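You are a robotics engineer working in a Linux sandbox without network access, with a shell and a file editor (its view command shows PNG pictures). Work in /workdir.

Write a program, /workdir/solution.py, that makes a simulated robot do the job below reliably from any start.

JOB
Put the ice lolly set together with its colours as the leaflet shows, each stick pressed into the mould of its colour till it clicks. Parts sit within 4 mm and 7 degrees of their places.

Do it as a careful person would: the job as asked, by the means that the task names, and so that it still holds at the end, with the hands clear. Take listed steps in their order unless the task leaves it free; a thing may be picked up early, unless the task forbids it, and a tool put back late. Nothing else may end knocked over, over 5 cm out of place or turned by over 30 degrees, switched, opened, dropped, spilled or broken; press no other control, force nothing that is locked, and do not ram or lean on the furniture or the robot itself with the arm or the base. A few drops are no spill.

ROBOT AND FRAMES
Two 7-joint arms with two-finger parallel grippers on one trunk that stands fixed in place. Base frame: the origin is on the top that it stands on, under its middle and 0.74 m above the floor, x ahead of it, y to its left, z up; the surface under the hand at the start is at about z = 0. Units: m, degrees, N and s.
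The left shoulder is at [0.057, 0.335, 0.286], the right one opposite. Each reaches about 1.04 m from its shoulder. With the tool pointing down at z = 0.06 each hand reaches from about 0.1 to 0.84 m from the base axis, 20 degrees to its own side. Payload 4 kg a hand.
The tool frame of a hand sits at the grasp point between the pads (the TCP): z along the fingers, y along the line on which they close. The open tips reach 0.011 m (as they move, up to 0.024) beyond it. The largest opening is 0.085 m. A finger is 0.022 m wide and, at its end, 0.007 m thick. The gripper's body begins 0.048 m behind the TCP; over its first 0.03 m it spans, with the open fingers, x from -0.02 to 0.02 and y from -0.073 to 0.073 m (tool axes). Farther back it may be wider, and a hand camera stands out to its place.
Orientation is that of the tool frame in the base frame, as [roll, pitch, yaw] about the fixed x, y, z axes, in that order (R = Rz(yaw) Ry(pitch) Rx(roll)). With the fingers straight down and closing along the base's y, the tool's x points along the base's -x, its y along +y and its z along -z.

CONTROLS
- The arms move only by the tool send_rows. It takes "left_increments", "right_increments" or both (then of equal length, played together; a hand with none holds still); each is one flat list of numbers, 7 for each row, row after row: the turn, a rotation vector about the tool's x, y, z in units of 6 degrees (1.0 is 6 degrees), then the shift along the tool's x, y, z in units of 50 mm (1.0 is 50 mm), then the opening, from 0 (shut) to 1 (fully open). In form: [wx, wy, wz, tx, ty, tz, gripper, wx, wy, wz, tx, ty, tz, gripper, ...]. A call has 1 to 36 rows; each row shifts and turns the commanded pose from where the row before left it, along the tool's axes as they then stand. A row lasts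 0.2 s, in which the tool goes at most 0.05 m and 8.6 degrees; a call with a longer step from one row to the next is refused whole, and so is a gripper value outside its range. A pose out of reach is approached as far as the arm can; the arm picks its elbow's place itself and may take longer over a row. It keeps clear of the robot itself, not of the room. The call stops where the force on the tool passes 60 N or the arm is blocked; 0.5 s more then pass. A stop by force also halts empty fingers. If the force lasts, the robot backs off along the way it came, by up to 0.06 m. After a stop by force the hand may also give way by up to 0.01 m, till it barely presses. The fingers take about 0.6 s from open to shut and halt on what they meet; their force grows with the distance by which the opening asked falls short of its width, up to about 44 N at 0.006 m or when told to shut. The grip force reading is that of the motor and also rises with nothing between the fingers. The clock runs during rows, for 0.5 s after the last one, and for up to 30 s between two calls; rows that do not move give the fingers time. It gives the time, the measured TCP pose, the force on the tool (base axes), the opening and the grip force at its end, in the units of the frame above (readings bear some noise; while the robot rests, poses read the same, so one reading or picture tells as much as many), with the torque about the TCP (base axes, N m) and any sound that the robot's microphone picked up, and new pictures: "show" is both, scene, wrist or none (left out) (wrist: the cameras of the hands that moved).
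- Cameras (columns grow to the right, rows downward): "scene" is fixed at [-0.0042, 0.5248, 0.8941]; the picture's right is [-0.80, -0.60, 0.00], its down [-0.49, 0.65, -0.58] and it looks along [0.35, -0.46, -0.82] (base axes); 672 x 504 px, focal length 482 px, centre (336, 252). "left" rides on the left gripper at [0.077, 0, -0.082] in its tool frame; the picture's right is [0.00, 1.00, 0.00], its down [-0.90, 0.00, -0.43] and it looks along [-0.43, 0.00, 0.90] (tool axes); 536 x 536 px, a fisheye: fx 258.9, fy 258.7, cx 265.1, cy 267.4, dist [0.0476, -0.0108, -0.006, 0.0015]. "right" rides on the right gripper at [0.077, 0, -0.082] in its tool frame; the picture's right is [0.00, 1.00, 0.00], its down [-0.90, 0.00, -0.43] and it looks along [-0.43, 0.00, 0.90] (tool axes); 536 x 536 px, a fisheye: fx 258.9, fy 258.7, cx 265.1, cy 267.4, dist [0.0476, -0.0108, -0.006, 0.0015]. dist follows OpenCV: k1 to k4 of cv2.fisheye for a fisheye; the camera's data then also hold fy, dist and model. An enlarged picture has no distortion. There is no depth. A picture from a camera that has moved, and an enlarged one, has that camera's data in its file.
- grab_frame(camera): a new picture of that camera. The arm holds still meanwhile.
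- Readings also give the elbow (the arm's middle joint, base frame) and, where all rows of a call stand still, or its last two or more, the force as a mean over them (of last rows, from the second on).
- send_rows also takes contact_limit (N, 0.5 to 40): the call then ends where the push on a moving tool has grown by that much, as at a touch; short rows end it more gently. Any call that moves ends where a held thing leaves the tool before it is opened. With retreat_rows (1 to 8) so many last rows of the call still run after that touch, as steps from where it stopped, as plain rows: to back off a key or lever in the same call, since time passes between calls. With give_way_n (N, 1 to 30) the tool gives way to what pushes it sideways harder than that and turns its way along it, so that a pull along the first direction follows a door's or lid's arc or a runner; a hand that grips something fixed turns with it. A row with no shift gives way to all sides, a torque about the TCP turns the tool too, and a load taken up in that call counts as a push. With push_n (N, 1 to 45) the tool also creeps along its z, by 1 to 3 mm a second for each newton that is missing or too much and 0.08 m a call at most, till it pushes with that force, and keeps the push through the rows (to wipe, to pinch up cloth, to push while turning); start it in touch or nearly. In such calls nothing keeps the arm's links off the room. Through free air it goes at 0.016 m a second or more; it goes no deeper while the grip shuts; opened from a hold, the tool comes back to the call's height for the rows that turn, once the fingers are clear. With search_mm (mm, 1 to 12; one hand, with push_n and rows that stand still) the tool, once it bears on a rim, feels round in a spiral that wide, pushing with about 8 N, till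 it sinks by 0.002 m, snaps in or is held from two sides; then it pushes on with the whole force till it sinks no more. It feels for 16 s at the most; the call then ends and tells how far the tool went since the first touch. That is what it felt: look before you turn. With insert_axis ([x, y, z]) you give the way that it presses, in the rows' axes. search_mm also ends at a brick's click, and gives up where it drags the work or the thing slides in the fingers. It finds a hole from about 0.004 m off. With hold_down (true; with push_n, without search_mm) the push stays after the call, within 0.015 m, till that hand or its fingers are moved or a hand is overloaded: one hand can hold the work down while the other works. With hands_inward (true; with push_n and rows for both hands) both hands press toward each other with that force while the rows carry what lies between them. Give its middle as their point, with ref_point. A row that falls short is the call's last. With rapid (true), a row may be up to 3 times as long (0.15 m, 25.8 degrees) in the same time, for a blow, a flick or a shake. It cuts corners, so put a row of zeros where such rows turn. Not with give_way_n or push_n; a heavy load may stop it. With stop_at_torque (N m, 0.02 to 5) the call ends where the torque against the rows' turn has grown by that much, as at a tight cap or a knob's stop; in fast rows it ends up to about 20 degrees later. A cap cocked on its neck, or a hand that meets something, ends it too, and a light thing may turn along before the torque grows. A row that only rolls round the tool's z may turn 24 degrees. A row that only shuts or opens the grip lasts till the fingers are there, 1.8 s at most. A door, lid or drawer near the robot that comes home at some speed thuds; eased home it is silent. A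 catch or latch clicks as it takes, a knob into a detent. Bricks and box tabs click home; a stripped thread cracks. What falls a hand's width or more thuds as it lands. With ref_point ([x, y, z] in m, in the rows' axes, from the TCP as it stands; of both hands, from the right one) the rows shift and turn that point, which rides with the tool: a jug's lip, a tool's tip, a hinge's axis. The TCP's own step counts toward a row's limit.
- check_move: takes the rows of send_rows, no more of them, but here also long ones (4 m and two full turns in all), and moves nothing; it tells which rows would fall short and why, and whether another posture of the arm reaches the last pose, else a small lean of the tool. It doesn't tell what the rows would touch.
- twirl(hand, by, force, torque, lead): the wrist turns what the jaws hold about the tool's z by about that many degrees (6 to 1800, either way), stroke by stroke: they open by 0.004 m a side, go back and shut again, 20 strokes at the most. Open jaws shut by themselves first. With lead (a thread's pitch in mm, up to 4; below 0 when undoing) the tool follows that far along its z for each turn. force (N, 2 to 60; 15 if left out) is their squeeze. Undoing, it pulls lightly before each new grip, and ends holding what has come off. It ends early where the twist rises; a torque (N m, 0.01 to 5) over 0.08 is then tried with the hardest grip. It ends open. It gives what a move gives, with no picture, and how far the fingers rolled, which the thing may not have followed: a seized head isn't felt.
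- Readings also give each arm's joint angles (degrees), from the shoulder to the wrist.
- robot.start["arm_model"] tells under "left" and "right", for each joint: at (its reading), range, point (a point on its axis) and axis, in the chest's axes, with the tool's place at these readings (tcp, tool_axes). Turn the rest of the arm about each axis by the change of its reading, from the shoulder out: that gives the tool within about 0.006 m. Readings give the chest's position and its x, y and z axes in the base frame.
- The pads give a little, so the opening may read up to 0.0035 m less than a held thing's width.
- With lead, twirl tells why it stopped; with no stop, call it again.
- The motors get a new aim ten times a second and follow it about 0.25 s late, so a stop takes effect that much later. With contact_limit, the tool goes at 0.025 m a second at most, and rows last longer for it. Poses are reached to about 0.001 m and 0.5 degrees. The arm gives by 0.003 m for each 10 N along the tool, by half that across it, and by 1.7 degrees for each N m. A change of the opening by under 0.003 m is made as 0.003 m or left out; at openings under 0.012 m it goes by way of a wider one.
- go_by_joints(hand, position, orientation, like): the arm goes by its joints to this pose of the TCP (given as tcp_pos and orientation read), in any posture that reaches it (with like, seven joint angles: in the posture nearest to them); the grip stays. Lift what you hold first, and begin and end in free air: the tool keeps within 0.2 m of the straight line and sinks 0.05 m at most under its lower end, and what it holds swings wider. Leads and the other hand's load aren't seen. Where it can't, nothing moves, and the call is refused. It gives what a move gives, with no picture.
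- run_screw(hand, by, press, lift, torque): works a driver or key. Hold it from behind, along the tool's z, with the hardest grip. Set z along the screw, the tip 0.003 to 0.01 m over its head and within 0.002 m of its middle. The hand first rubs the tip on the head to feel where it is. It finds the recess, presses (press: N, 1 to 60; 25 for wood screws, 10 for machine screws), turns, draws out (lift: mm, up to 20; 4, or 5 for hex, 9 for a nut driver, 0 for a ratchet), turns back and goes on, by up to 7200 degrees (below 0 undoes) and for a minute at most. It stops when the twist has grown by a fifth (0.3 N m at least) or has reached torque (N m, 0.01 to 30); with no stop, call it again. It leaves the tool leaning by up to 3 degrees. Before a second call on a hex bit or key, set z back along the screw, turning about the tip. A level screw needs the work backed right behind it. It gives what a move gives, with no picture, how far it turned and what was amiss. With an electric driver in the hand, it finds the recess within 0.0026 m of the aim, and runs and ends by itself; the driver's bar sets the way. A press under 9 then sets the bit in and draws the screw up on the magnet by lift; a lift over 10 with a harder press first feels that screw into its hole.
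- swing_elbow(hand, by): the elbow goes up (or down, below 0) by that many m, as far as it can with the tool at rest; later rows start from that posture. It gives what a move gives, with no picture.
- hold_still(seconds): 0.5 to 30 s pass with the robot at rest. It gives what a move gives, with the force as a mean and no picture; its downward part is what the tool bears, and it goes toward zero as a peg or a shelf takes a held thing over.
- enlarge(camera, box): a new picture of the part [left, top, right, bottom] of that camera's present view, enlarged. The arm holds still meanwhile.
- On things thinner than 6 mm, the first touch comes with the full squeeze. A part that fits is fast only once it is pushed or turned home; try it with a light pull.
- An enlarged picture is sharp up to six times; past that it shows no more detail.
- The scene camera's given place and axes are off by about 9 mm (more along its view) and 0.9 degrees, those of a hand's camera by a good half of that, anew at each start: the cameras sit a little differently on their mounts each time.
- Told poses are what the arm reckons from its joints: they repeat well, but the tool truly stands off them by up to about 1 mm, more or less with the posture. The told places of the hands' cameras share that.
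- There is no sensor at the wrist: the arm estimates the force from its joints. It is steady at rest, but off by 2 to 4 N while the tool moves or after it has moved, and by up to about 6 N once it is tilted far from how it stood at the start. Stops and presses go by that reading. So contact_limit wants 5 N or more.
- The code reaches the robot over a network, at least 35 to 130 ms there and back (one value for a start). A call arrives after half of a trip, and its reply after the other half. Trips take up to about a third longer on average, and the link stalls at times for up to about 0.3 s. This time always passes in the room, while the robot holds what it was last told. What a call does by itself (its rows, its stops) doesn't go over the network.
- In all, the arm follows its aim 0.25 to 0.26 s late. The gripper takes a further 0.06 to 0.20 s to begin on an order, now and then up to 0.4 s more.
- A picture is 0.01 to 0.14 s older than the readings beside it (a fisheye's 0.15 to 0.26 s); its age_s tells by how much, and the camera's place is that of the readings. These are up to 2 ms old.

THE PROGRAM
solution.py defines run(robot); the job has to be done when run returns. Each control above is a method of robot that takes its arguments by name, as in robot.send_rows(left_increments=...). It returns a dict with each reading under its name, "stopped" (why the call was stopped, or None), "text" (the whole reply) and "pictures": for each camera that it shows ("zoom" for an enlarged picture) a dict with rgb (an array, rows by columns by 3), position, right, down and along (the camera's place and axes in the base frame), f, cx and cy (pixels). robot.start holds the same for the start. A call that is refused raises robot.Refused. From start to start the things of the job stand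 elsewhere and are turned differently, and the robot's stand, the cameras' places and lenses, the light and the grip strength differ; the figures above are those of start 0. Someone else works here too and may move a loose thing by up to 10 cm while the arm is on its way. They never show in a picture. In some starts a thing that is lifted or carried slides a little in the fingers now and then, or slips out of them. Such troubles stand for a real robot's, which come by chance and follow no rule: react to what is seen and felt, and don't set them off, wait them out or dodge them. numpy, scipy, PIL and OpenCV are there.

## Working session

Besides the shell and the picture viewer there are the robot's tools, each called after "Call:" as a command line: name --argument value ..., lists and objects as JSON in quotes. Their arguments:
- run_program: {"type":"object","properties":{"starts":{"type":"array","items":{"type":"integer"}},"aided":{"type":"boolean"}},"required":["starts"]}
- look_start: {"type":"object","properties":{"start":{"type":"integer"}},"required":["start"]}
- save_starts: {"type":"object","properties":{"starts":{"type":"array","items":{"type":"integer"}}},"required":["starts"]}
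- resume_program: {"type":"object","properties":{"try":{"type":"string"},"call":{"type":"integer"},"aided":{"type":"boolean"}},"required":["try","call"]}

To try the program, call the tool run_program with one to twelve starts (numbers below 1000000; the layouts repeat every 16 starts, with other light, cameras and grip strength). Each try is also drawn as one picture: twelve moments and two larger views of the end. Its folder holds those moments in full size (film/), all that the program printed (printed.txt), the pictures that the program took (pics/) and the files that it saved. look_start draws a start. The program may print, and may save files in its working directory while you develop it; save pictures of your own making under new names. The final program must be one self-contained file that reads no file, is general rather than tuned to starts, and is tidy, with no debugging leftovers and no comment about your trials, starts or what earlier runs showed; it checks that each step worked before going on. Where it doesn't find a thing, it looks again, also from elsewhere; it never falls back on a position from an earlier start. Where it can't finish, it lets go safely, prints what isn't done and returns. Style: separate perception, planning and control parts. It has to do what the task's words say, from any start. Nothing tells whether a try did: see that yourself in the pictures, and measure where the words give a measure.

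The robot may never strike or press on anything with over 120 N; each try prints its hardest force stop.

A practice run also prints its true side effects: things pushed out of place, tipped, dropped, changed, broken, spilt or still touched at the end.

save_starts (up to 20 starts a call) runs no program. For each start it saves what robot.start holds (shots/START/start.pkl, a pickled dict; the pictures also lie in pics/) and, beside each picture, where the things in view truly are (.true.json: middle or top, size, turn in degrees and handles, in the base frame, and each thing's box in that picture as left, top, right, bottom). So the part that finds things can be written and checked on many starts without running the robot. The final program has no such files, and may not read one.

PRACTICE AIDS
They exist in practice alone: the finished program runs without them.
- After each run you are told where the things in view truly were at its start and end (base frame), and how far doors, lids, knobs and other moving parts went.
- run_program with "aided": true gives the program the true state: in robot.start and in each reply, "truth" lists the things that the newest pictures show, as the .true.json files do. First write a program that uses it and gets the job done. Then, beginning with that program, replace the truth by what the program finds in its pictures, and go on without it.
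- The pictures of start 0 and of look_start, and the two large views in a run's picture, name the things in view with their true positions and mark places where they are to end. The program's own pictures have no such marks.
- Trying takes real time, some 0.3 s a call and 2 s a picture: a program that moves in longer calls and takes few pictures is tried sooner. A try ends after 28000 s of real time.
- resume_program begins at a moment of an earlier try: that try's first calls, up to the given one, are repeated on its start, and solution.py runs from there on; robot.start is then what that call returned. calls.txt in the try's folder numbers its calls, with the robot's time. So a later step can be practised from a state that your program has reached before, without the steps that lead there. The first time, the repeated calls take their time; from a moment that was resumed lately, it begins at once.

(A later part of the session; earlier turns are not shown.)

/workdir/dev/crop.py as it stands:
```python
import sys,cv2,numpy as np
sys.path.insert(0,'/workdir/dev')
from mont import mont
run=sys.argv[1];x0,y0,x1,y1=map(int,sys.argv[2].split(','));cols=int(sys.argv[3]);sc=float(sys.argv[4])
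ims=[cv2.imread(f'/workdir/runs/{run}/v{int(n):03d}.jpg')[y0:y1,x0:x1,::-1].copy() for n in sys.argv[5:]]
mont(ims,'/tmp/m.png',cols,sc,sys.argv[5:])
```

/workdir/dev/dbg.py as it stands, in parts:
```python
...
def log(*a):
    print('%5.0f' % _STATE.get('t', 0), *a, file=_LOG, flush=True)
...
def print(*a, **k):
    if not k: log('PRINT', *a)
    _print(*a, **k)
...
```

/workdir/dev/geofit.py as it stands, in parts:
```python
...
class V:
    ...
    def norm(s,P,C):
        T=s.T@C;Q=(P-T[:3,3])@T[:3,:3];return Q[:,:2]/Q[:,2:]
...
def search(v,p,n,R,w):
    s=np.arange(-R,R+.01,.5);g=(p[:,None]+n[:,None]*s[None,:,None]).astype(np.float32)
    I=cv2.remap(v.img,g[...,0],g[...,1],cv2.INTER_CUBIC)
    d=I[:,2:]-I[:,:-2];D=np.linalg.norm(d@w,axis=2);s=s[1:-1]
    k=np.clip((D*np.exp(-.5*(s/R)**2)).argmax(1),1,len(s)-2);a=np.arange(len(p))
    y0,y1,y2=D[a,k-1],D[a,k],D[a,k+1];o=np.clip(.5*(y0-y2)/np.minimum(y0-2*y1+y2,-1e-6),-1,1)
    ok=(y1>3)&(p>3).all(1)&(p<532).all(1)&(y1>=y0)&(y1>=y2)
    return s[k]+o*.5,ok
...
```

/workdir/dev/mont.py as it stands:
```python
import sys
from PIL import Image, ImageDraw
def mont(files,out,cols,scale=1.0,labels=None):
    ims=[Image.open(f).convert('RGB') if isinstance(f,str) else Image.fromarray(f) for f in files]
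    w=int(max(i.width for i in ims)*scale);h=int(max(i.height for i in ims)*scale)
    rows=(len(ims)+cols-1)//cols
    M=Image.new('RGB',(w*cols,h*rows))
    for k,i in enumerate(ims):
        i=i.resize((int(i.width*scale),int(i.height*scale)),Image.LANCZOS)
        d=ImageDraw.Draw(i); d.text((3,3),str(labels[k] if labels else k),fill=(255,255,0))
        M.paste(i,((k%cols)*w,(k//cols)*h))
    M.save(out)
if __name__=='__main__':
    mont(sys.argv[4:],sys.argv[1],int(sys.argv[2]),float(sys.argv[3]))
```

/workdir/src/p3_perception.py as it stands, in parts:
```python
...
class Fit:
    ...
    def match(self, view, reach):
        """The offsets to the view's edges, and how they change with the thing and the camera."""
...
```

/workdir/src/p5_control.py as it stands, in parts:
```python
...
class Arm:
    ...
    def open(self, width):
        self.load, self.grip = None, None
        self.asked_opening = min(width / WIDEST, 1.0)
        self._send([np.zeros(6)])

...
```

```bash
cd /workdir && awk '$1>=280 && $1<=1130' runs/024_start45/log.txt | grep -v "seated \|refit rack\|#[0-9]* send" | cut -c1-170 | head -150
```

```text
  282    best second end v37 q0.51 f0.42 n333 (266.6 -455.8 8.3|3.5 5.8 -177.8) shift [ 1.8  4.7  8.2 -3.3 -5.9  0.7  0.3] 7.4s
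  282   TRUTH stand end ([0.532, -0.023, 0.028], -177.0, 0) mine (266.6 -455.8 8.3|3.5 5.8 -177.8)
  282 PLAN #102 second end ('3.0', 'right p0 lean13 pen0', None, 'right p0 lean15 pen0') 0.1s
  301    refit second end v39 q0.00 f0.06 n200 (264.3 -462.4 9.5|2.5 8.2 -174.0) shift [-3.6 -7.4  1.1  1.1 -2.3  3.9  0. ] 
  301 PRINT Trying again: the second end does not lie as it seemed.
  301 LOCATE second end
  301  look_at [ 260. -460.    0.]
  313    best second end v41 q0.53 f0.34 n177 (257.9 -468.0 10.2|4.7 -8.6 -179.6) shift [-1.9 -2.7  9.7 -4.5  8.7  3.7  0. ] 5.0s
  313   TRUTH stand end ([0.532, -0.023, 0.028], -177.0, 0) mine (257.9 -468.0 10.2|4.7 -8.6 -179.6)
  313 PLAN #113 second end ('2.1', 'right p0 lean10 pen0', None, 'right p0 lean0 pen0') 0.1s
  330    DOUBT second end v42 q0.37 f0.26 n100 (262.2 -463.8 10.2|4.7 -8.6 -178.5) shift [ 4.3  4.3  0.  -0.   0.   1.1  0.1] 
  330    refit second end v43 q0.62 f0.09 n199 (261.2 -463.8 12.0|0.8 -10.2 -178.8) shift [4.2 2.1 1.8 3.9 1.6 0.1 0. ] 
  332    refit second end v45 q0.35 f0.11 n400 (260.7 -466.6 7.1|6.7 -12.5 -178.7) shift [ 0.6  0.4 -5.4 -5.9  2.3  1.3 -0.2] 
  332 PRINT Trying again: the second end does not lie as it seemed.
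  332 LOCATE second end
  332  look_at [ 260. -460.    0.]
  338    best second end v47 q0.44 f0.56 n30 (136.7 -396.7 84.6|40.0 -0.0 -104.6) shift [-4.5  3.5 -0.  -0.  -0.   2.   0. ] 3.8s
  338  look_at [ 118.  -391.8  107.6]
  347    best second end v49 q0.38 f0.16 n283 (320.5 -416.0 -4.4|-0.8 -9.7 91.3) shift [-0.9 -0.  -4.8  9.7 -0.5 -0.1  0.2] 5.0s
  347  look_at [ 320.2 -421.1   25.2]
  356    best second end v51 q0.36 f0.32 n539 (304.9 -455.6 14.0|169.5 78.1 -9.0) shift [  1.1   0.9  -5.9  -1.5 -11.8  -3.1   0.3] 6.8s
  356  look_at [ 380. -200.    0.]
  366    DOUBT first end v52 q0.38 f0.34 n56 (532.8 -21.8 -0.2|-0.0 -0.0 2.1) shift [ 1.2  1.5 -0.  -0.   0.  -0.7 -0. ] 
  370    best second end v53 q0.39 f0.35 n610 (304.8 -456.5 14.4|177.2 79.7 -1.7) shift [  0.4  -0.6  -4.5  -0.1 -10.3  -2.6   0.6] 8.8s
  370  look_at [ 540. -300.    0.]
  386    best second end v55 q0.41 f0.23 n637 (308.9 -416.5 3.4|0.4 -11.5 91.6) shift [ 0.2 -5.3 -2.9 11.5  0.7  0.2 -0.1] 10.9s
  386  look_at [  20. -220.    0.]
  410    best second end v57 q0.41 f0.23 n637 (308.9 -416.5 3.4|0.4 -11.5 91.6) shift [ 0.2 -5.3 -2.9 11.5  0.7  0.2 -0.1] 11.7s
  410   TRUTH stand end ([0.532, -0.023, 0.028], -177.0, 0) mine (308.9 -416.5 3.4|0.4 -11.5 91.6)
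  410 PLAN #146 second end ('2.2', 'right p0 lean19 pen0', None, 'right p0 lean15 pen0') 0.1s
  428    DOUBT second end v58 q0.37 f0.19 n99 (310.5 -417.5 3.4|0.4 -11.5 91.3) shift [ 1.5 -1.1  0.   0.  -0.  -0.2  0. ] 
  428    refit second end v59 q0.40 f0.18 n182 (313.7 -417.3 4.4|-0.2 -11.7 91.2) shift [ 4.5 -1.   1.   0.2 -0.6 -0.4  0. ] 
  431    refit second end v61 q0.27 f0.29 n364 (316.9 -419.4 6.5|1.0 -10.6 91.3) shift [ 3.8 -1.5  2.2 -1.2  1.2  0.3  0.1] 
  431 PRINT Trying again: the second end does not lie as it seemed.
  431 LOCATE second end
  431  look_at [ 320. -420.    0.]
  439    best second end v63 q0.41 f0.50 n45 (167.8 -423.3 84.3|44.0 1.8 -116.4) shift [ 3.9 -0.8 -1.7 -0.2 -4.4 -0.5 -0. ] 5.1s
  439  look_at [ 148.9 -414.7  105.8]
  451    best second end v65 q0.28 f0.16 n322 (258.6 -457.2 4.8|-0.0 40.0 0.9) shift [ 4.2 -1.5 -0.1 -0.   0.   1.   0.9] 5.9s
  451  look_at [ 277.9 -456.9   27.7]
  461    best second end v67 q0.28 f0.12 n457 (268.3 -459.5 -0.0|0.0 -0.1 -178.7) shift [ 6.5  3.9 -0.  -0.   0.1  3.9 -0.7] 7.7s
  461  look_at [ 540. -280.    0.]
  475    best second end v69 q0.30 f0.16 n560 (267.6 -456.1 6.4|0.0 -0.0 -179.1) shift [ 1.8 -0.7  0.4 -0.   0.   3.5  0. ] 9.9s
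  475  look_at [  60. -240.    0.]
  496    best second end v71 q0.30 f0.16 n560 (267.6 -456.1 6.4|0.0 -0.0 -179.1) shift [ 1.8 -0.7  0.4 -0.   0.   3.5  0. ] 9.7s
  496  look_at [440. -80.   0.]
  516    best second end v73 q0.30 f0.16 n560 (267.6 -456.1 6.4|0.0 -0.0 -179.1) shift [ 1.8 -0.7  0.4 -0.   0.   3.5  0. ] 11.2s
  516  look_at [ 740. -440.    0.]
  536    best second end v75 q0.32 f0.25 n158 (517.8 -40.7 30.0|-0.0 -0.0 2.6) shift [ 0.  -1.3  0.  -0.  -0.  -7.6 -0.4] 11.8s
  536  look_at [517.8 -40.7  60. ]
  553    best second end v77 q0.28 f0.16 n629 (268.2 -458.4 -0.1|0.0 -0.1 -178.7) shift [ 6.5  5.  -0.1  0.   0.1  3.9 -0.6] 12.6s
  553  look_at [-80.  20.   0.]
  595    best second end v79 q0.71 f0.74 n333 (495.0 91.6 7.5|20.8 90.0 -14.3) shift [-0.4 -5.6 -0.5 -0.  -0.   0.5 -0.3] 21.8s
  595   TRUTH stand end ([0.532, -0.023, 0.028], -177.0, 0) mine (495.0 91.6 7.5|20.8 90.0 -14.3)
  595 PLAN #198 second end ('6.9', 'left p4 lean0 pen1', 'right p1 lean45 pen2', 'right p1 lean15 pen2') 0.3s
  618 PRINT Trying again: there is no clear way for the left arm.
  618 PLAN #199 second end ('7.0', 'left p3 lean0 pen1', 'right p2 lean30 pen2', 'right p2 lean15 pen2') 0.4s
  620 PRINT Trying again: there is no clear way for the left arm.
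  620 PLAN #200 second end ('7.5', 'right p3 lean0 pen1', 'left p2 lean45 pen2', 'left p2 lean15 pen2') 0.2s
  622 PRINT Trying again: there is no clear way for the left arm.
  622 LOCATE second end
  622  look_at [520.  80.   0.]
  635    best second end v81 q0.78 f0.78 n200 (493.8 92.3 7.9|-144.0 90.0 -179.6) shift [-1.4  0.5 -0.1 -0.   0.   0.1 -0.3] 3.7s
  635   TRUTH stand end ([0.532, -0.023, 0.028], -177.0, 0) mine (493.8 92.3 7.9|-144.0 90.0 -179.6)
  635 PLAN #208 second end ('8.1', 'right p4 lean0 pen1', 'left p1 lean45 pen2', 'left p1 lean15 pen2') 0.2s
  654    refit second end v83 q0.85 f0.88 n254 (496.1 92.6 7.8|-84.8 89.9 -120.3) shift [ 2.3  0.3 -0.2 -0.1  0.  -0.   0.3] 
  657    refit second end v85 q0.83 f0.68 n533 (496.1 92.7 7.6|-91.0 89.8 -126.5) shift [ 0.   0.1 -0.4 -0.1  0.1  0.   0.5] 
  665 PLAN #224 second end ('5.5', None, 'left p1 lean45 pen2', 'left p1 lean15 pen2') 0.2s
  681    held second end v87 q0.87 f0.91 n251 (498.1 98.7 97.4|-15.3 45.0 89.8) shift [-0.1  2.5 -5.2  0.   0.  -0.3  0.2] 0.8s
  681    held second end v89 q0.88 f0.99 n156 (495.8 99.9 98.7|-15.8 44.8 90.5) shift [-2.1 -1.9 -5.3  0.3 -0.4 -1.  -0.2] 0.6s
  685    held second end v91 q0.91 f0.94 n326 (496.2 100.3 99.4|-15.9 44.9 90.5) shift [ 0.5 -0.7 -0.1 -0.1 -0.  -0.1 -0.3] 1.1s
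  695    held second end v93 q0.84 f0.84 n135 (495.6 99.0 98.3|-15.8 44.7 90.7) shift [-0.7  0.3  1.6  0.2  0.1 -0.1 -0.1] 0.6s
  695 PLAN #244 second end ('2.2', None, None, 'left p1 lean15 pen0') 0.1s
  705    held second end v95 q0.82 f0.72 n146 (275.3 169.6 122.4|-2.3 -0.0 92.8) shift [-0.3  0.3  1.1 -0.   2.3  0.1 -0.2] 0.5s
  705    refit base v95 q0.87 f0.83 n368 (278.6 57.9 -0.5|0.2 -0.1 -87.1) shift [-1.6 -0.1 -0.5 -0.1 -0.2 -0.2 -0.1] 
  713    held second end v97 q0.80 f0.73 n154 (272.7 169.0 28.4|-1.0 -0.2 92.9) shift [-1.   0.3  0.2 -0.1  1.  -0.  -0.1] 
  713    refit base v97 q0.76 f0.62 n285 (274.6 57.6 -0.3|0.1 -0.0 -86.8) shift [-3.9 -0.3 -0.3  0.  -0.1  0.3 -0.4] 
  716   insert (268.8 169.2 23.2|-0.4 0.1 93.4) goal (268.4 169.4 5.0|0.0 0.0 93.2)
  774   inserted True [ 0.9 -0.7  1.4]
  777    refit base v99 q0.73 f0.61 n402 (275.2 57.8 -0.5|0.1 0.1 -86.9) shift [ 0.5  0.3 -0.5  0.1 -0.1 -0.1 -0.2] 
  777 PLAN #320 first end ('0.8', 'left p0 lean0 pen0', None, 'left p0 lean0 pen0') 0.2s
  783    refit first end v101 q0.86 f0.94 n191 (529.7 -23.8 -0.1|-0.0 -0.0 2.9) shift [-2.  -0.5 -0.1 -0.  -0.   0.1 -0.5] 
  785    refit first end v103 q0.84 f0.78 n401 (529.6 -23.7 -0.1|-0.0 -0.0 2.9) shift [-0.1  0.1 -0.1 -0.  -0.  -0.1 -0.7] 
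  792 PLAN #331 first end ('0.5', None, None, 'left p0 lean0 pen0') 0.1s
  796    held first end v105 q0.88 f0.98 n170 (279.1 -54.4 126.3|-1.5 0.0 -86.2) shift [ 0.7 -0.3 -0.6 -0.2  1.5 -0.9 -0.4] 0.6s
  796    refit base v105 q0.93 f0.97 n309 (280.3 58.4 0.0|0.0 -0.0 -86.9) shift [ 5.2  0.6  0.  -0.  -0.  -0.   0.1] 
  803    held first end v107 q0.84 f0.88 n175 (286.1 -53.8 28.7|0.2 -0.4 -86.4) shift [ 0.1  0.1 -0.2  0.1 -0.  -0.1 -0.2] 0.6s
  803    refit base v107 q0.82 f0.78 n278 (279.8 58.4 -0.3|0.1 -0.0 -86.6) shift [-0.5 -0.  -0.3 -0.  -0.1  0.3 -0.3] 
  805   insert (286.9 -53.1 24.1|0.2 0.3 -86.6) goal (286.5 -53.4 5.0|0.0 0.0 -86.6)
  811   inserted True [-0.7 -0.1  1.2]
  814    refit base v109 q0.87 f0.87 n411 (280.7 58.2 0.1|0.1 -0.0 -87.0) shift [ 0.9 -0.2  0.1 -0.  -0.1 -0.4  0. ] 
  814 PLAN #349 rack ('0.9', 'left p0 lean0 pen0', None, 'left p0 lean0 pen0') 0.0s
  833 PLAN #362 rack ('0.4', None, None, 'left p0 lean0 pen0') 0.0s
  836    held rack v114 q0.90 f0.90 n741 (478.2 68.8 170.7|0.3 -0.4 93.0) shift [ 0.2  1.8  0.6 -0.  -0.2 -0.  -0. ] 2.6s
  836    refit base v114 q0.74 f0.81 n88 (279.1 57.0 0.0|-0.0 0.0 -86.9) shift [-1.7 -1.2  0.   0.   0.   0.1 -0. ] 
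  841    held rack v115 q0.93 f0.96 n453 (278.4 58.5 170.3|0.4 -0.3 93.1) shift [-0.4 -0.2  0.3 -0.3 -0.  -0.1 -0. ] 1.4s
  848    held rack v116 q0.89 f0.93 n453 (279.7 57.1 75.5|-0.3 -0.1 93.2) shift [ 0.1  0.1  0.2  0.1 -0.   0.  -0. ] 1.3s
  851   insert (279.4 57.0 70.9|0.2 0.1 93.2) goal (279.1 57.0 50.7|0.0 0.0 93.1)
  956   inserted False [ 5.8  0.5 17.3]
  958 PRINT Trying again: the rack did not go home.
  958 PLAN #486 rack ('0.3', None, None, 'left p0 lean0 pen0') 0.0s
  961    held rack v118 q0.91 f0.92 n733 (478.8 68.2 171.3|0.1 -2.8 93.2) shift [ 1.   0.2 -0.9 -0.  -2.8 -0.  -0. ] 2.7s
  961    refit base v118 q0.78 f0.87 n98 (277.4 56.7 -0.0|-0.0 0.0 -87.3) shift [-1.7 -0.3 -0.   0.   0.  -0.4 -0.1] 
  966    held rack v119 q0.93 f0.96 n447 (278.7 57.6 172.2|0.2 -2.8 93.2) shift [ 0.1 -0.2 -0.1 -0.1  0.  -0.  -0. ] 1.5s
  974    held rack v120 q0.88 f0.91 n446 (276.6 57.2 75.7|0.3 0.1 92.8) shift [-0.2  0.3  0.1 -0.  -0.1 -0.1 -0. ] 1.4s
  976   insert (277.6 56.9 70.7|-0.2 -0.2 92.8) goal (277.4 56.7 50.7|0.0 0.0 92.7)
 1078   inserted False [ 7.7  0.2 17.3]
 1080 PRINT Trying again: the rack did not go home.
 1080 PLAN #608 rack ('0.4', None, None, 'left p0 lean3 pen0') 0.0s
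 1080 PLAN #608 rack ('0.3', None, None, 'left p0 lean3 pen0') 0.1s
 1084    held rack v121 q0.90 f0.91 n436 (220.2 -239.6 120.3|0.3 -4.1 89.9) shift [ 2.1 -0.5 -0.8 -0.4 -4.2  0.2  0. ] 1.4s
 1096  look_at [277.4  56.7   5. ]
 1116    refit base v124 q0.90 f0.85 n682 (279.8 56.4 0.5|-0.0 -0.0 -87.1) shift [ 2.4 -0.4  0.5 -0.   0.   0.2  0.2] 
 1116 PRINT Looking everything over: a part has come out of its place.
 1116  look_at [279.8  56.4   5. ]
 1129    refit base v127 q0.79 f0.65 n855 (280.0 56.2 0.3|-0.0 -0.0 -87.1) shift [ 0.2 -0.2  0.3 -0.   0.   0.   0.3] 
 1129 LOCATE second end
 1129  look_at [280. 160.   0.]
```

```bash
cd /workdir && awk '$1>=713 && $1<=778' runs/024_start45/log.txt | cut -c1-170 | head -40; awk '$1>=1096 && $1<=1260' runs/024_start45/log.txt | grep -v "#[0-9]* send" | cut -c1-170 | head -40; python dev/crop.py 024_start45 0,0,536,536 4 0.75 96 97 98 99
```

```text
  713    held second end v97 q0.80 f0.73 n154 (272.7 169.0 28.4|-1.0 -0.2 92.9) shift [-1.   0.3  0.2 -0.1  1.  -0.  -0.1] 
  713    refit base v97 q0.76 f0.62 n285 (274.6 57.6 -0.3|0.1 -0.0 -86.8) shift [-3.9 -0.3 -0.3  0.  -0.1  0.3 -0.4] 
  716   insert (268.8 169.2 23.2|-0.4 0.1 93.4) goal (268.4 169.4 5.0|0.0 0.0 93.2)
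  721    #263 send l {'contact_limit': 6.0} [304.5 173.4  61.9] F [-0.8  0.8  1.6] w16.0 row 6 : 
  727    #269 send l {'contact_limit': 6.0} [303.9 172.8  61.8] F [-1.2  1.7  2. ] w16.0 row 5 : 
  733    #275 send l {'contact_limit': 6.0} [303.4 173.7  61.2] F [0.4 1.2 0.8] w16.0 row 6 : 
  737    #279 send l {'contact_limit': 6.0} [303.9 172.2  60.5] F [-0.9  1.9 -1.6] w16.0 row 6 : 
  743    #285 send l {'contact_limit': 6.0} [303.2 172.5  60. ] F [-0.6  0.8  2.1] w16.0 row 7 : 
  749    #291 send l {'contact_limit': 6.0} [305.6 172.9  59.9] F [ 0.1  1.7 -1.1] w16.0 row 7 : 
  755    #297 send l {'contact_limit': 6.0} [304.3 172.9  59.5] F [-0.2 -0.2  1.9] w16.0 row 7 : 
  761    #303 send l {'contact_limit': 6.0} [304.2 172.7  59.2] F [-1.   1.2  1. ] w16.0 row 7 : 
  767    #309 send l {'contact_limit': 6.0} [303.6 173.1  58.9] F [0.3 2.1 1. ] w16.0 row 7 : 
  773    #315 send l {'contact_limit': 6.0} [304.4 172.4  58.1] F [-0.1  1.7 -1.1] w16.0 row 8 : 
  774    #316 send l {'contact_limit': 10} [305.3 172.3  53.5] F [1.1 3.2 0. ] w16.0 row 5 : 
  774   inserted True [ 0.9 -0.7  1.4]
  777    refit base v99 q0.73 f0.61 n402 (275.2 57.8 -0.5|0.1 0.1 -86.9) shift [ 0.5  0.3 -0.5  0.1 -0.1 -0.1 -0.2] 
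  777    seated second end v99 q0.78 f0.42 n161 (270.8 168.5 6.1|-0.5 -0.1 -86.4) shift [ 1.9 -1.1  1.1 -0.2  0.5  0.5  0.4] 
  777    seated second end v99 q0.74 f0.55 n180 (270.8 168.7 7.4|-2.3 -0.1 -86.6) shift [ 2.8 -0.9  2.4 -0.3  2.3  0.3  0.3] 
  777 PLAN #320 first end ('0.8', 'left p0 lean0 pen0', None, 'left p0 lean0 pen0') 0.2s
 1096  look_at [277.4  56.7   5. ]
 1116    refit base v124 q0.90 f0.85 n682 (279.8 56.4 0.5|-0.0 -0.0 -87.1) shift [ 2.4 -0.4  0.5 -0.   0.   0.2  0.2] 
 1116    seated second end v124 q0.52 f0.54 n121 (266.5 169.2 6.7|-0.8 -0.0 -88.9) shift [-7.1  1.   1.7 -0.   0.8 -1.8  0.1] 
 1116    seated second end v124 q0.78 f0.88 n136 (263.7 168.1 10.4|-5.8 0.0 -87.1) shift [-7.4  0.1  5.3 -0.3  5.8 -0.  -0.1] 
 1116    seated first end v124 q0.71 f0.81 n119 (285.1 -56.0 3.6|-0.1 0.2 -87.1) shift [-0.2 -0.6 -1.4  0.2  0.1 -0.  -0.2] 
 1116    seated first end v124 q0.70 f0.75 n118 (284.5 -56.3 1.8|-1.4 0.9 -88.0) shift [-0.2 -1.3 -3.2  0.8  1.5 -0.9 -0.1] 
 1116 PRINT Looking everything over: a part has come out of its place.
 1116  look_at [279.8  56.4   5. ]
 1129    refit base v127 q0.79 f0.65 n855 (280.0 56.2 0.3|-0.0 -0.0 -87.1) shift [ 0.2 -0.2  0.3 -0.   0.   0.   0.3] 
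 1129    seated first end v127 q0.71 f0.72 n119 (286.3 -55.6 3.9|0.0 0.1 -87.1) shift [ 0.5 -0.  -1.1  0.1 -0.  -0.  -0.2] 
 1129    seated first end v127 q0.70 f0.75 n118 (286.1 -56.2 2.2|-0.4 0.5 -87.9) shift [ 0.6 -0.8 -2.8  0.5  0.4 -0.8 -0. ] 
 1129 LOCATE second end
 1129  look_at [280. 160.   0.]
 1136    seated second end v129 q0.67 f0.67 n127 (268.3 167.8 6.1|-0.2 -0.2 -86.9) shift [-5.9 -0.1  1.1 -0.2  0.2  0.2  0.4] 
 1136    seated second end v129 q0.71 f0.73 n128 (267.6 167.7 6.6|-1.3 -0.2 -87.2) shift [-6.  -0.2  1.6 -0.3  1.3 -0.1  0.3] 
 1136   TRUTH stand end ([0.288, -0.054, 0.033], 93.0, 0) mine (274.3 168.0 5.0|0.0 0.0 -87.1)
 1136 PLAN #631 rack ('0.9', 'left p0 lean0 pen0', None, 'left p0 lean0 pen0') 0.0s
 1144    refit rack v131 q0.89 f0.89 n515 (219.8 -240.9 0.6|-0.0 0.1 90.1) shift [-0.2 -0.9  0.6 -0.1 -0.   0.1 -0.2] 
 1149    refit rack v132 q0.95 f0.96 n982 (219.8 -240.9 0.9|-0.0 0.2 90.1) shift [ 0.1  0.   0.9 -0.2 -0.  -0.  -0.5] 
 1155 PLAN #644 rack ('0.4', None, None, 'left p0 lean0 pen0') 0.0s
 1156 STRESS drop rack (259.5 -218.2 91.5|0.1 0.1 90.1)
 1162 PRINT Looking everything over: the rack slipped out of the left hand.
 1162  look_at [280.   56.2   5. ]
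 1177    refit base v135 q0.90 f0.85 n691 (280.0 56.2 0.5|-0.0 -0.0 -87.1) shift [-0.   0.1  0.5 -0.   0.  -0.   0.3] 
 1177    seated second end v135 q0.51 f0.55 n119 (267.6 168.8 6.1|-0.4 -0.0 -88.6) shift [-6.4  0.7  1.1 -0.   0.4 -1.5  0.1] 
 1177    seated second end v135 q0.78 f0.85 n137 (264.8 167.3 11.1|-4.1 -0.4 -87.9) shift [-7.4 -0.5  6.  -0.6  4.1 -0.8 -0.1] 
 1177    seated first end v135 q0.61 f0.68 n119 (285.5 -56.2 5.1|0.2 -0.1 -87.2) shift [-0.2 -0.6  0.1 -0.1 -0.2 -0.1 -0. ] 
 1177    seated first end v135 q0.62 f0.69 n117 (285.8 -56.7 6.1|0.5 -0.7 -87.9) shift [-0.1 -0.7  1.1 -0.7 -0.5 -0.7 -0.1] 
 1177 LOCATE rack
 1177  look_at [480.  60.   0.]
 1183    best rack v137 q0.46 f0.37 n496 (299.8 60.3 29.9|-0.0 -0.0 93.1) shift [ -8.9  15.6  -0.    0.   -0.  -10.   -0. ] 6.2s
 1183  look_at [299.8  60.3  33.9]
 1197    best rack v139 q0.42 f0.28 n1231 (287.7 62.3 18.8|9.3 0.0 92.9) shift [ 0.   0.   0.  -0.   0.  -0.  -0.1] 11.7s
 1197  look_at [288.3  62.4  22.8]
 1216    best rack v141 q0.41 f0.33 n2005 (288.4 59.9 28.4|-0.2 -0.1 92.9) shift [ -0.1   0.   -0.3   0.   -0.  -10.   -0.2] 18.4s
 1216  look_at [540. 320.   0.]
 1243    best rack v143 q0.97 f0.99 n799 (244.9 -220.0 2.4|-0.1 0.3 88.6) shift [ -0.9 -34.1   0.1   0.   -0.   10.   -0.5] 15.8s
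 1243   TRUTH mould rack ([0.246, -0.219, 0.014], -92.0, 0) mine (244.9 -220.0 2.4|-0.1 0.3 88.6)
 1243 LOCATE second end
 1243    seated second end v143 q0.61 f0.43 n207 (269.4 168.6 6.1|-0.1 -0.6 -86.9) shift [-4.8  0.8  1.1 -0.6  0.1  0.2  0.5] 
```

View /tmp/m.png

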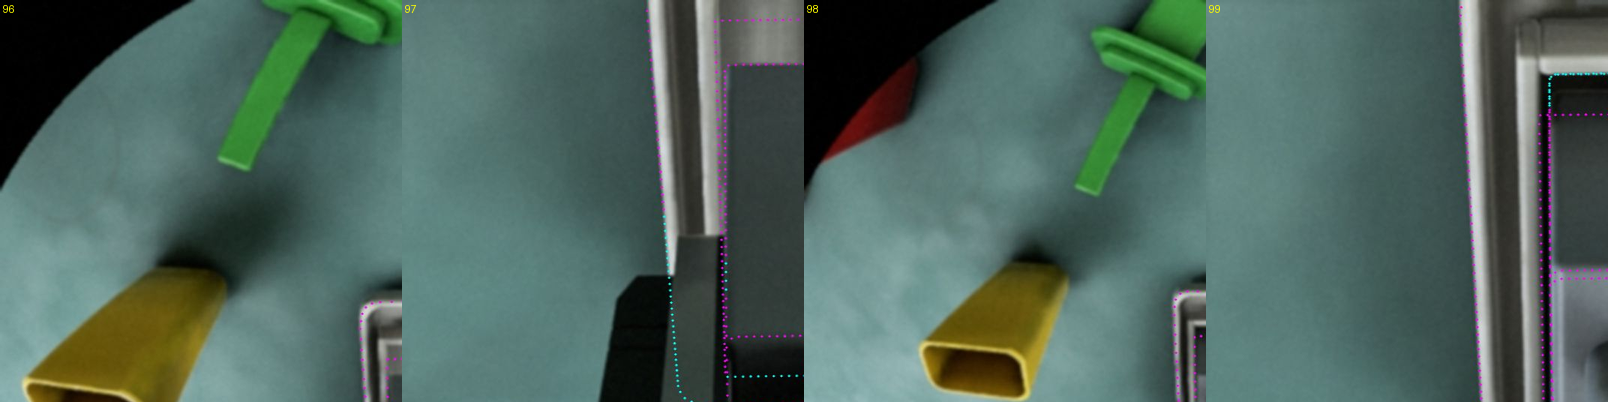

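```bash
cd /workdir && cat > /tmp/seatd.py <<'E'
import re,glob,numpy as np,collections
D=collections.defaultdict(list)
for f in sorted(glob.glob('/workdir/runs/01[89]_*/log.txt')+glob.glob('/workdir/runs/02[034]_*/log.txt')):
    L=[l for l in open(f) if re.match(r'\s*\d+\s+seated ',l)]
    for a,b in zip(L[::2],L[1::2]):
        def p(l):
            m=re.match(r'\s*(\d+)\s+seated (.*?) v(\d+) q([\d.]+) f([\d.]+).*shift \[(.*)\]',l);return m[1],m[2],float(m[4]),np.array(m[6].split(),float),m[3]
        A,B=p(a),p(b)
        if A[1]!=B[1]: continue
        best=A if A[2]>=B[2]-.06 else B
        if best[2]>.5: D[A[1].split()[-1]].append((np.hypot(*best[3][:2]),best[3][2],np.linalg.norm(best[3][3:6]),best[2],f.split('/')[3],A[0],A[1],A[4]))
for k,v in D.items():
    x=np.array([r[:3] for r in v]);print(k,len(v),'xy pct 50/90/99',np.percentile(x[:,0],[50,90,99]).round(1),'z',np.percentile(x[:,1],[1,50,99]).round(1),'ang',np.percentile(x[:,2],[50,99]).round(1))
    for r in sorted(v,reverse=True)[:(14 if k=='end' else 6)]: print('   %.1f z%.1f a%.1f q%.2f'%r[:4],*r[4:])
E
python /tmp/seatd.py; awk '$1>=1243 && $1<=1500' runs/024_start45/log.txt | grep -v "#[0-9]* send" | grep "PRINT\|insert\|second end\|STRESS" | cut -c1-150 | head -20
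```

```text
end 139 xy pct 50/90/99 [0.9 2.3 7.7] z [-5.8 -0.3  5.7] ang [0.6 5.4]
   9.9 z-2.1 a6.1 q0.54 023_start40 575 second end 62
   7.8 z4.9 a4.4 q0.77 024_start45 1243 second end 143
   7.4 z6.0 a4.2 q0.78 024_start45 1177 second end 135
   7.4 z5.3 a5.8 q0.78 024_start45 1116 second end 124
   5.9 z1.1 a0.3 q0.67 024_start45 1136 second end 129
   5.3 z-0.6 a2.7 q0.59 023_start38 351 second end 41
   4.6 z-0.1 a0.4 q0.66 023_start38 319 second end 34
   4.6 z3.9 a1.7 q0.80 023_start42 172 second end 26
   3.9 z-5.6 a1.6 q0.79 019_start12 418 second end 67
   2.9 z-0.3 a0.1 q0.61 023_start38 355 first end 43
   2.9 z3.1 a2.0 q0.75 023_start40 527 first end 58
   2.7 z4.2 a4.1 q0.85 023_start34 137 second end 22
   2.4 z-2.6 a2.4 q0.55 023_start38 1150 second end 94
   2.3 z-15.4 a4.7 q0.66 023_start41 186 second end 31
rack 39 xy pct 50/90/99 [0.8 2.2 3.9] z [-2.2  0.4  2.7] ang [0.3 3.7]
   4.5 z0.2 a0.2 q0.89 024_start45 1469 rack 166
   2.9 z0.2 a0.3 q0.91 024_start39 551 rack 83
   2.8 z-0.0 a0.1 q0.90 018_start10 358 rack 53
   2.5 z-0.2 a0.5 q0.90 023_start34 267 rack 41
   2.2 z0.9 a0.2 q0.94 020_start33 450 rack 67
   2.1 z1.0 a0.0 q0.88 018_start2 295 rack 49
mould 928 xy pct 50/90/99 [1.  2.3 4.2] z [-3.2 -0.2  1.6] ang [0.8 5.7]
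   6.0 z-7.4 a6.3 q0.69 023_start34 476 green mould 91
   5.7 z0.2 a1.6 q0.78 019_start15 1270 orange mould 236
   5.5 z-0.0 a1.0 q0.70 023_start40 1990 green mould 330
   5.2 z0.4 a0.8 q0.60 018_start11 1217 purple mould 230
   4.9 z-0.5 a1.2 q0.76 024_start47 1575 orange mould 239
   4.7 z-0.8 a0.7 q0.60 019_start4 948 purple mould 197
stick 399 xy pct 50/90/99 [1.  1.9 3.3] z [-3.7 -0.8  1.4] ang [0.6 2.1]
   4.2 z-7.8 a1.1 q0.84 024_start47 1593 orange stick 243
   3.8 z-1.7 a0.4 q0.86 018_start0 833 blue stick 179
   3.7 z-2.2 a0.9 q0.83 018_start9 786 yellow stick 155
   3.4 z-1.9 a0.9 q0.83 024_start45 2928 green stick 434
   3.3 z-2.5 a0.4 q0.76 020_start33 1783 blue stick 329
   3.3 z-1.5 a0.5 q0.86 023_start40 1744 red stick 280
 1243 LOCATE second end
 1243    seated second end v143 q0.61 f0.43 n207 (269.4 168.6 6.1|-0.1 -0.6 -86.9) shift [-4.8  0.8  1.1 -0.6  0.1  0.2  0.5] 
 1243    seated second end v143 q0.77 f0.76 n223 (264.4 167.0 10.0|-4.2 -1.5 -86.9) shift [-7.8 -0.2  4.9 -1.7  4.1  0.2  0. ] 
 1243    best second end v143 q0.64 f0.57 n372 (267.8 167.5 15.7|0.0 0.0 93.3) shift [ 5.5 -4.5 -0.3 -0.   0.  -3.1 -0.3] 6.7s
 1243 PLAN #671 second end ('1.0', 'right p0 lean0 pen0', None, 'right p0 lean0 pen0') 0.1s
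 1280    refit second end v145 q0.68 f0.44 n196 (271.4 166.6 14.2|-1.9 1.4 93.6) shift [ 2.6 -0.3 -1.5 -1.3 -2.   0.3  0.1] 
 1283    refit second end v147 q0.92 f0.97 n352 (265.7 166.9 9.7|7.3 0.3 93.4) shift [-0.9  0.1 -4.7  0.5  9.2 -0.3 -0. ] 
 1292 PLAN #687 second end ('0.4', None, None, 'right p0 lean0 pen0') 0.1s
 1293    held second end v149 q0.89 f0.96 n181 (274.1 167.8 126.1|-0.1 -0.8 93.2) shift [-0.2  1.1 -0.7  0.8  0.2 -0.4 -0. ] 0.7s
 1300    held second end v151 q0.82 f0.86 n172 (277.1 167.7 28.6|-0.3 0.6 93.0) shift [ 0.  -0.2 -4.9 -0.3  7.2 -0.  -0.1] 0.7s
 1302   insert (277.2 168.0 24.2|0.0 -0.3 92.2) goal (277.4 167.9 5.0|0.0 0.0 92.6)
 1308   inserted True [ 0.8  0.8 -0.5]
 1311    seated second end v153 q0.80 f0.86 n181 (278.1 168.7 4.6|-0.2 -0.2 -87.6) shift [ 0.2  0.1 -0.4 -0.2  0.2 -0.3 -0.1] 
 1311    seated second end v153 q0.81 f0.88 n180 (277.5 168.7 4.0|-0.6 -0.1 -87.7) shift [-0.1  0.1 -1.  -0.2  0.6 -0.4 -0. ] 
 1327 PRINT Trying again: the purple stick is not where it was.
 1389   insert (276.6 57.7 70.6|0.1 -0.1 92.8) goal (276.8 57.2 50.7|0.0 0.0 92.9)
 1467   inserted True [ 4.4 -0.1 -0.2]
 1490 STRESS drop orange mould (418.8 426.4 139.3|-0.3 -0.0 128.3)
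 1495 PRINT Looking everything over: the orange mould slipped out of the left hand.
```

```bash
cd /workdir && grep -h -H "refit .*\(stick\|mould\|end\) " runs/01[89]_*/log.txt runs/02[034]_*/log.txt | python -c "
import sys,re
R=[]
for l in sys.stdin:
    m=re.search(r'runs/(.*?)/.*: *(\d+) +refit (.*?) v(\d+) q([\d.]+) f([\d.]+)',l)
    R.append((float(m[6]),float(m[5]),m[1],m[2],m[3]))
print(len(R))
for r in sorted(R):
    if r[1]>=.35 and r[0]<.4: print(r)
"; grep -h "best .*end " runs/02[034]_*/log.txt | awk '{print $5,$6,$7}' | sort | awk '{print $2,$3}' | sort | tr '\n' ';' | cut -c1-3000
```

```text
1541
(0.09, 0.62, '024_start45', '330', 'second end')
(0.11, 0.35, '024_start45', '332', 'second end')
(0.18, 0.4, '024_start45', '428', 'second end')
(0.25, 0.45, '023_start40', '1670', 'red stick')
(0.3, 0.44, '023_start40', '1665', 'red stick')
(0.35, 0.4, '023_start41', '2490', 'purple stick')
q0.13 f0.23;q0.28 f0.12;q0.28 f0.16;q0.28 f0.16;q0.30 f0.16;q0.30 f0.16;q0.30 f0.16;q0.32 f0.25;q0.35 f0.37;q0.36 f0.32;q0.38 f0.16;q0.38 f0.38;q0.39 f0.35;q0.41 f0.23;q0.41 f0.23;q0.41 f0.50;q0.44 f0.56;q0.46 f0.44;q0.50 f0.38;q0.51 f0.42;q0.52 f0.66;q0.52 f0.68;q0.53 f0.34;q0.55 f0.42;q0.56 f0.62;q0.59 f0.35;q0.64 f0.57;q0.64 f0.69;q0.64 f0.71;q0.65 f0.81;q0.66 f0.70;q0.66 f0.70;q0.67 f0.68;q0.67 f0.73;q0.68 f0.62;q0.68 f0.71;q0.69 f0.70;q0.69 f0.71;q0.70 f0.70;q0.71 f0.74;q0.72 f0.68;q0.72 f0.70;q0.73 f0.68;q0.73 f0.70;q0.73 f0.70;q0.75 f0.64;q0.75 f0.72;q0.75 f0.73;q0.75 f0.77;q0.76 f0.72;q0.76 f0.75;q0.76 f0.75;q0.76 f0.77;q0.76 f0.77;q0.76 f0.81;q0.76 f0.82;q0.76 f0.85;q0.77 f0.66;q0.77 f0.71;q0.77 f0.74;q0.77 f0.78;q0.77 f0.81;q0.78 f0.74;q0.78 f0.75;q0.78 f0.77;q0.78 f0.78;q0.79 f0.77;q0.79 f0.77;q0.79 f0.79;q0.79 f0.79;q0.79 f0.87;q0.80 f0.76;q0.80 f0.79;q0.80 f0.81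;q0.80 f0.82;q0.80 f0.82;q0.81 f0.79;q0.81 f0.79;q0.81 f0.82;q0.81 f0.82;q0.81 f0.84;q0.81 f0.84;q0.81 f0.88;q0.82 f0.79;q0.82 f0.80;q0.82 f0.83;q0.82 f0.83;q0.82 f0.84;q0.82 f0.86;q0.82 f0.87;q0.82 f0.89;q0.83 f0.82;q0.83 f0.85;q0.83 f0.85;q0.83 f0.85;q0.83 f0.85;q0.83 f0.85;q0.84 f0.89;q0.84 f0.91;q0.85 f0.85;q0.85 f0.89;q0.85 f0.93;q0.85 f0.94;q0.86 f0.90;q0.86 f0.90;q0.86 f0.92;q0.86 f0.93;q0.87 f0.85;q0.87 f0.86;q0.87 f0.87;q0.87 f0.97;q0.88 f0.96;q0.89 f0.87;q0.89 f0.90;
```

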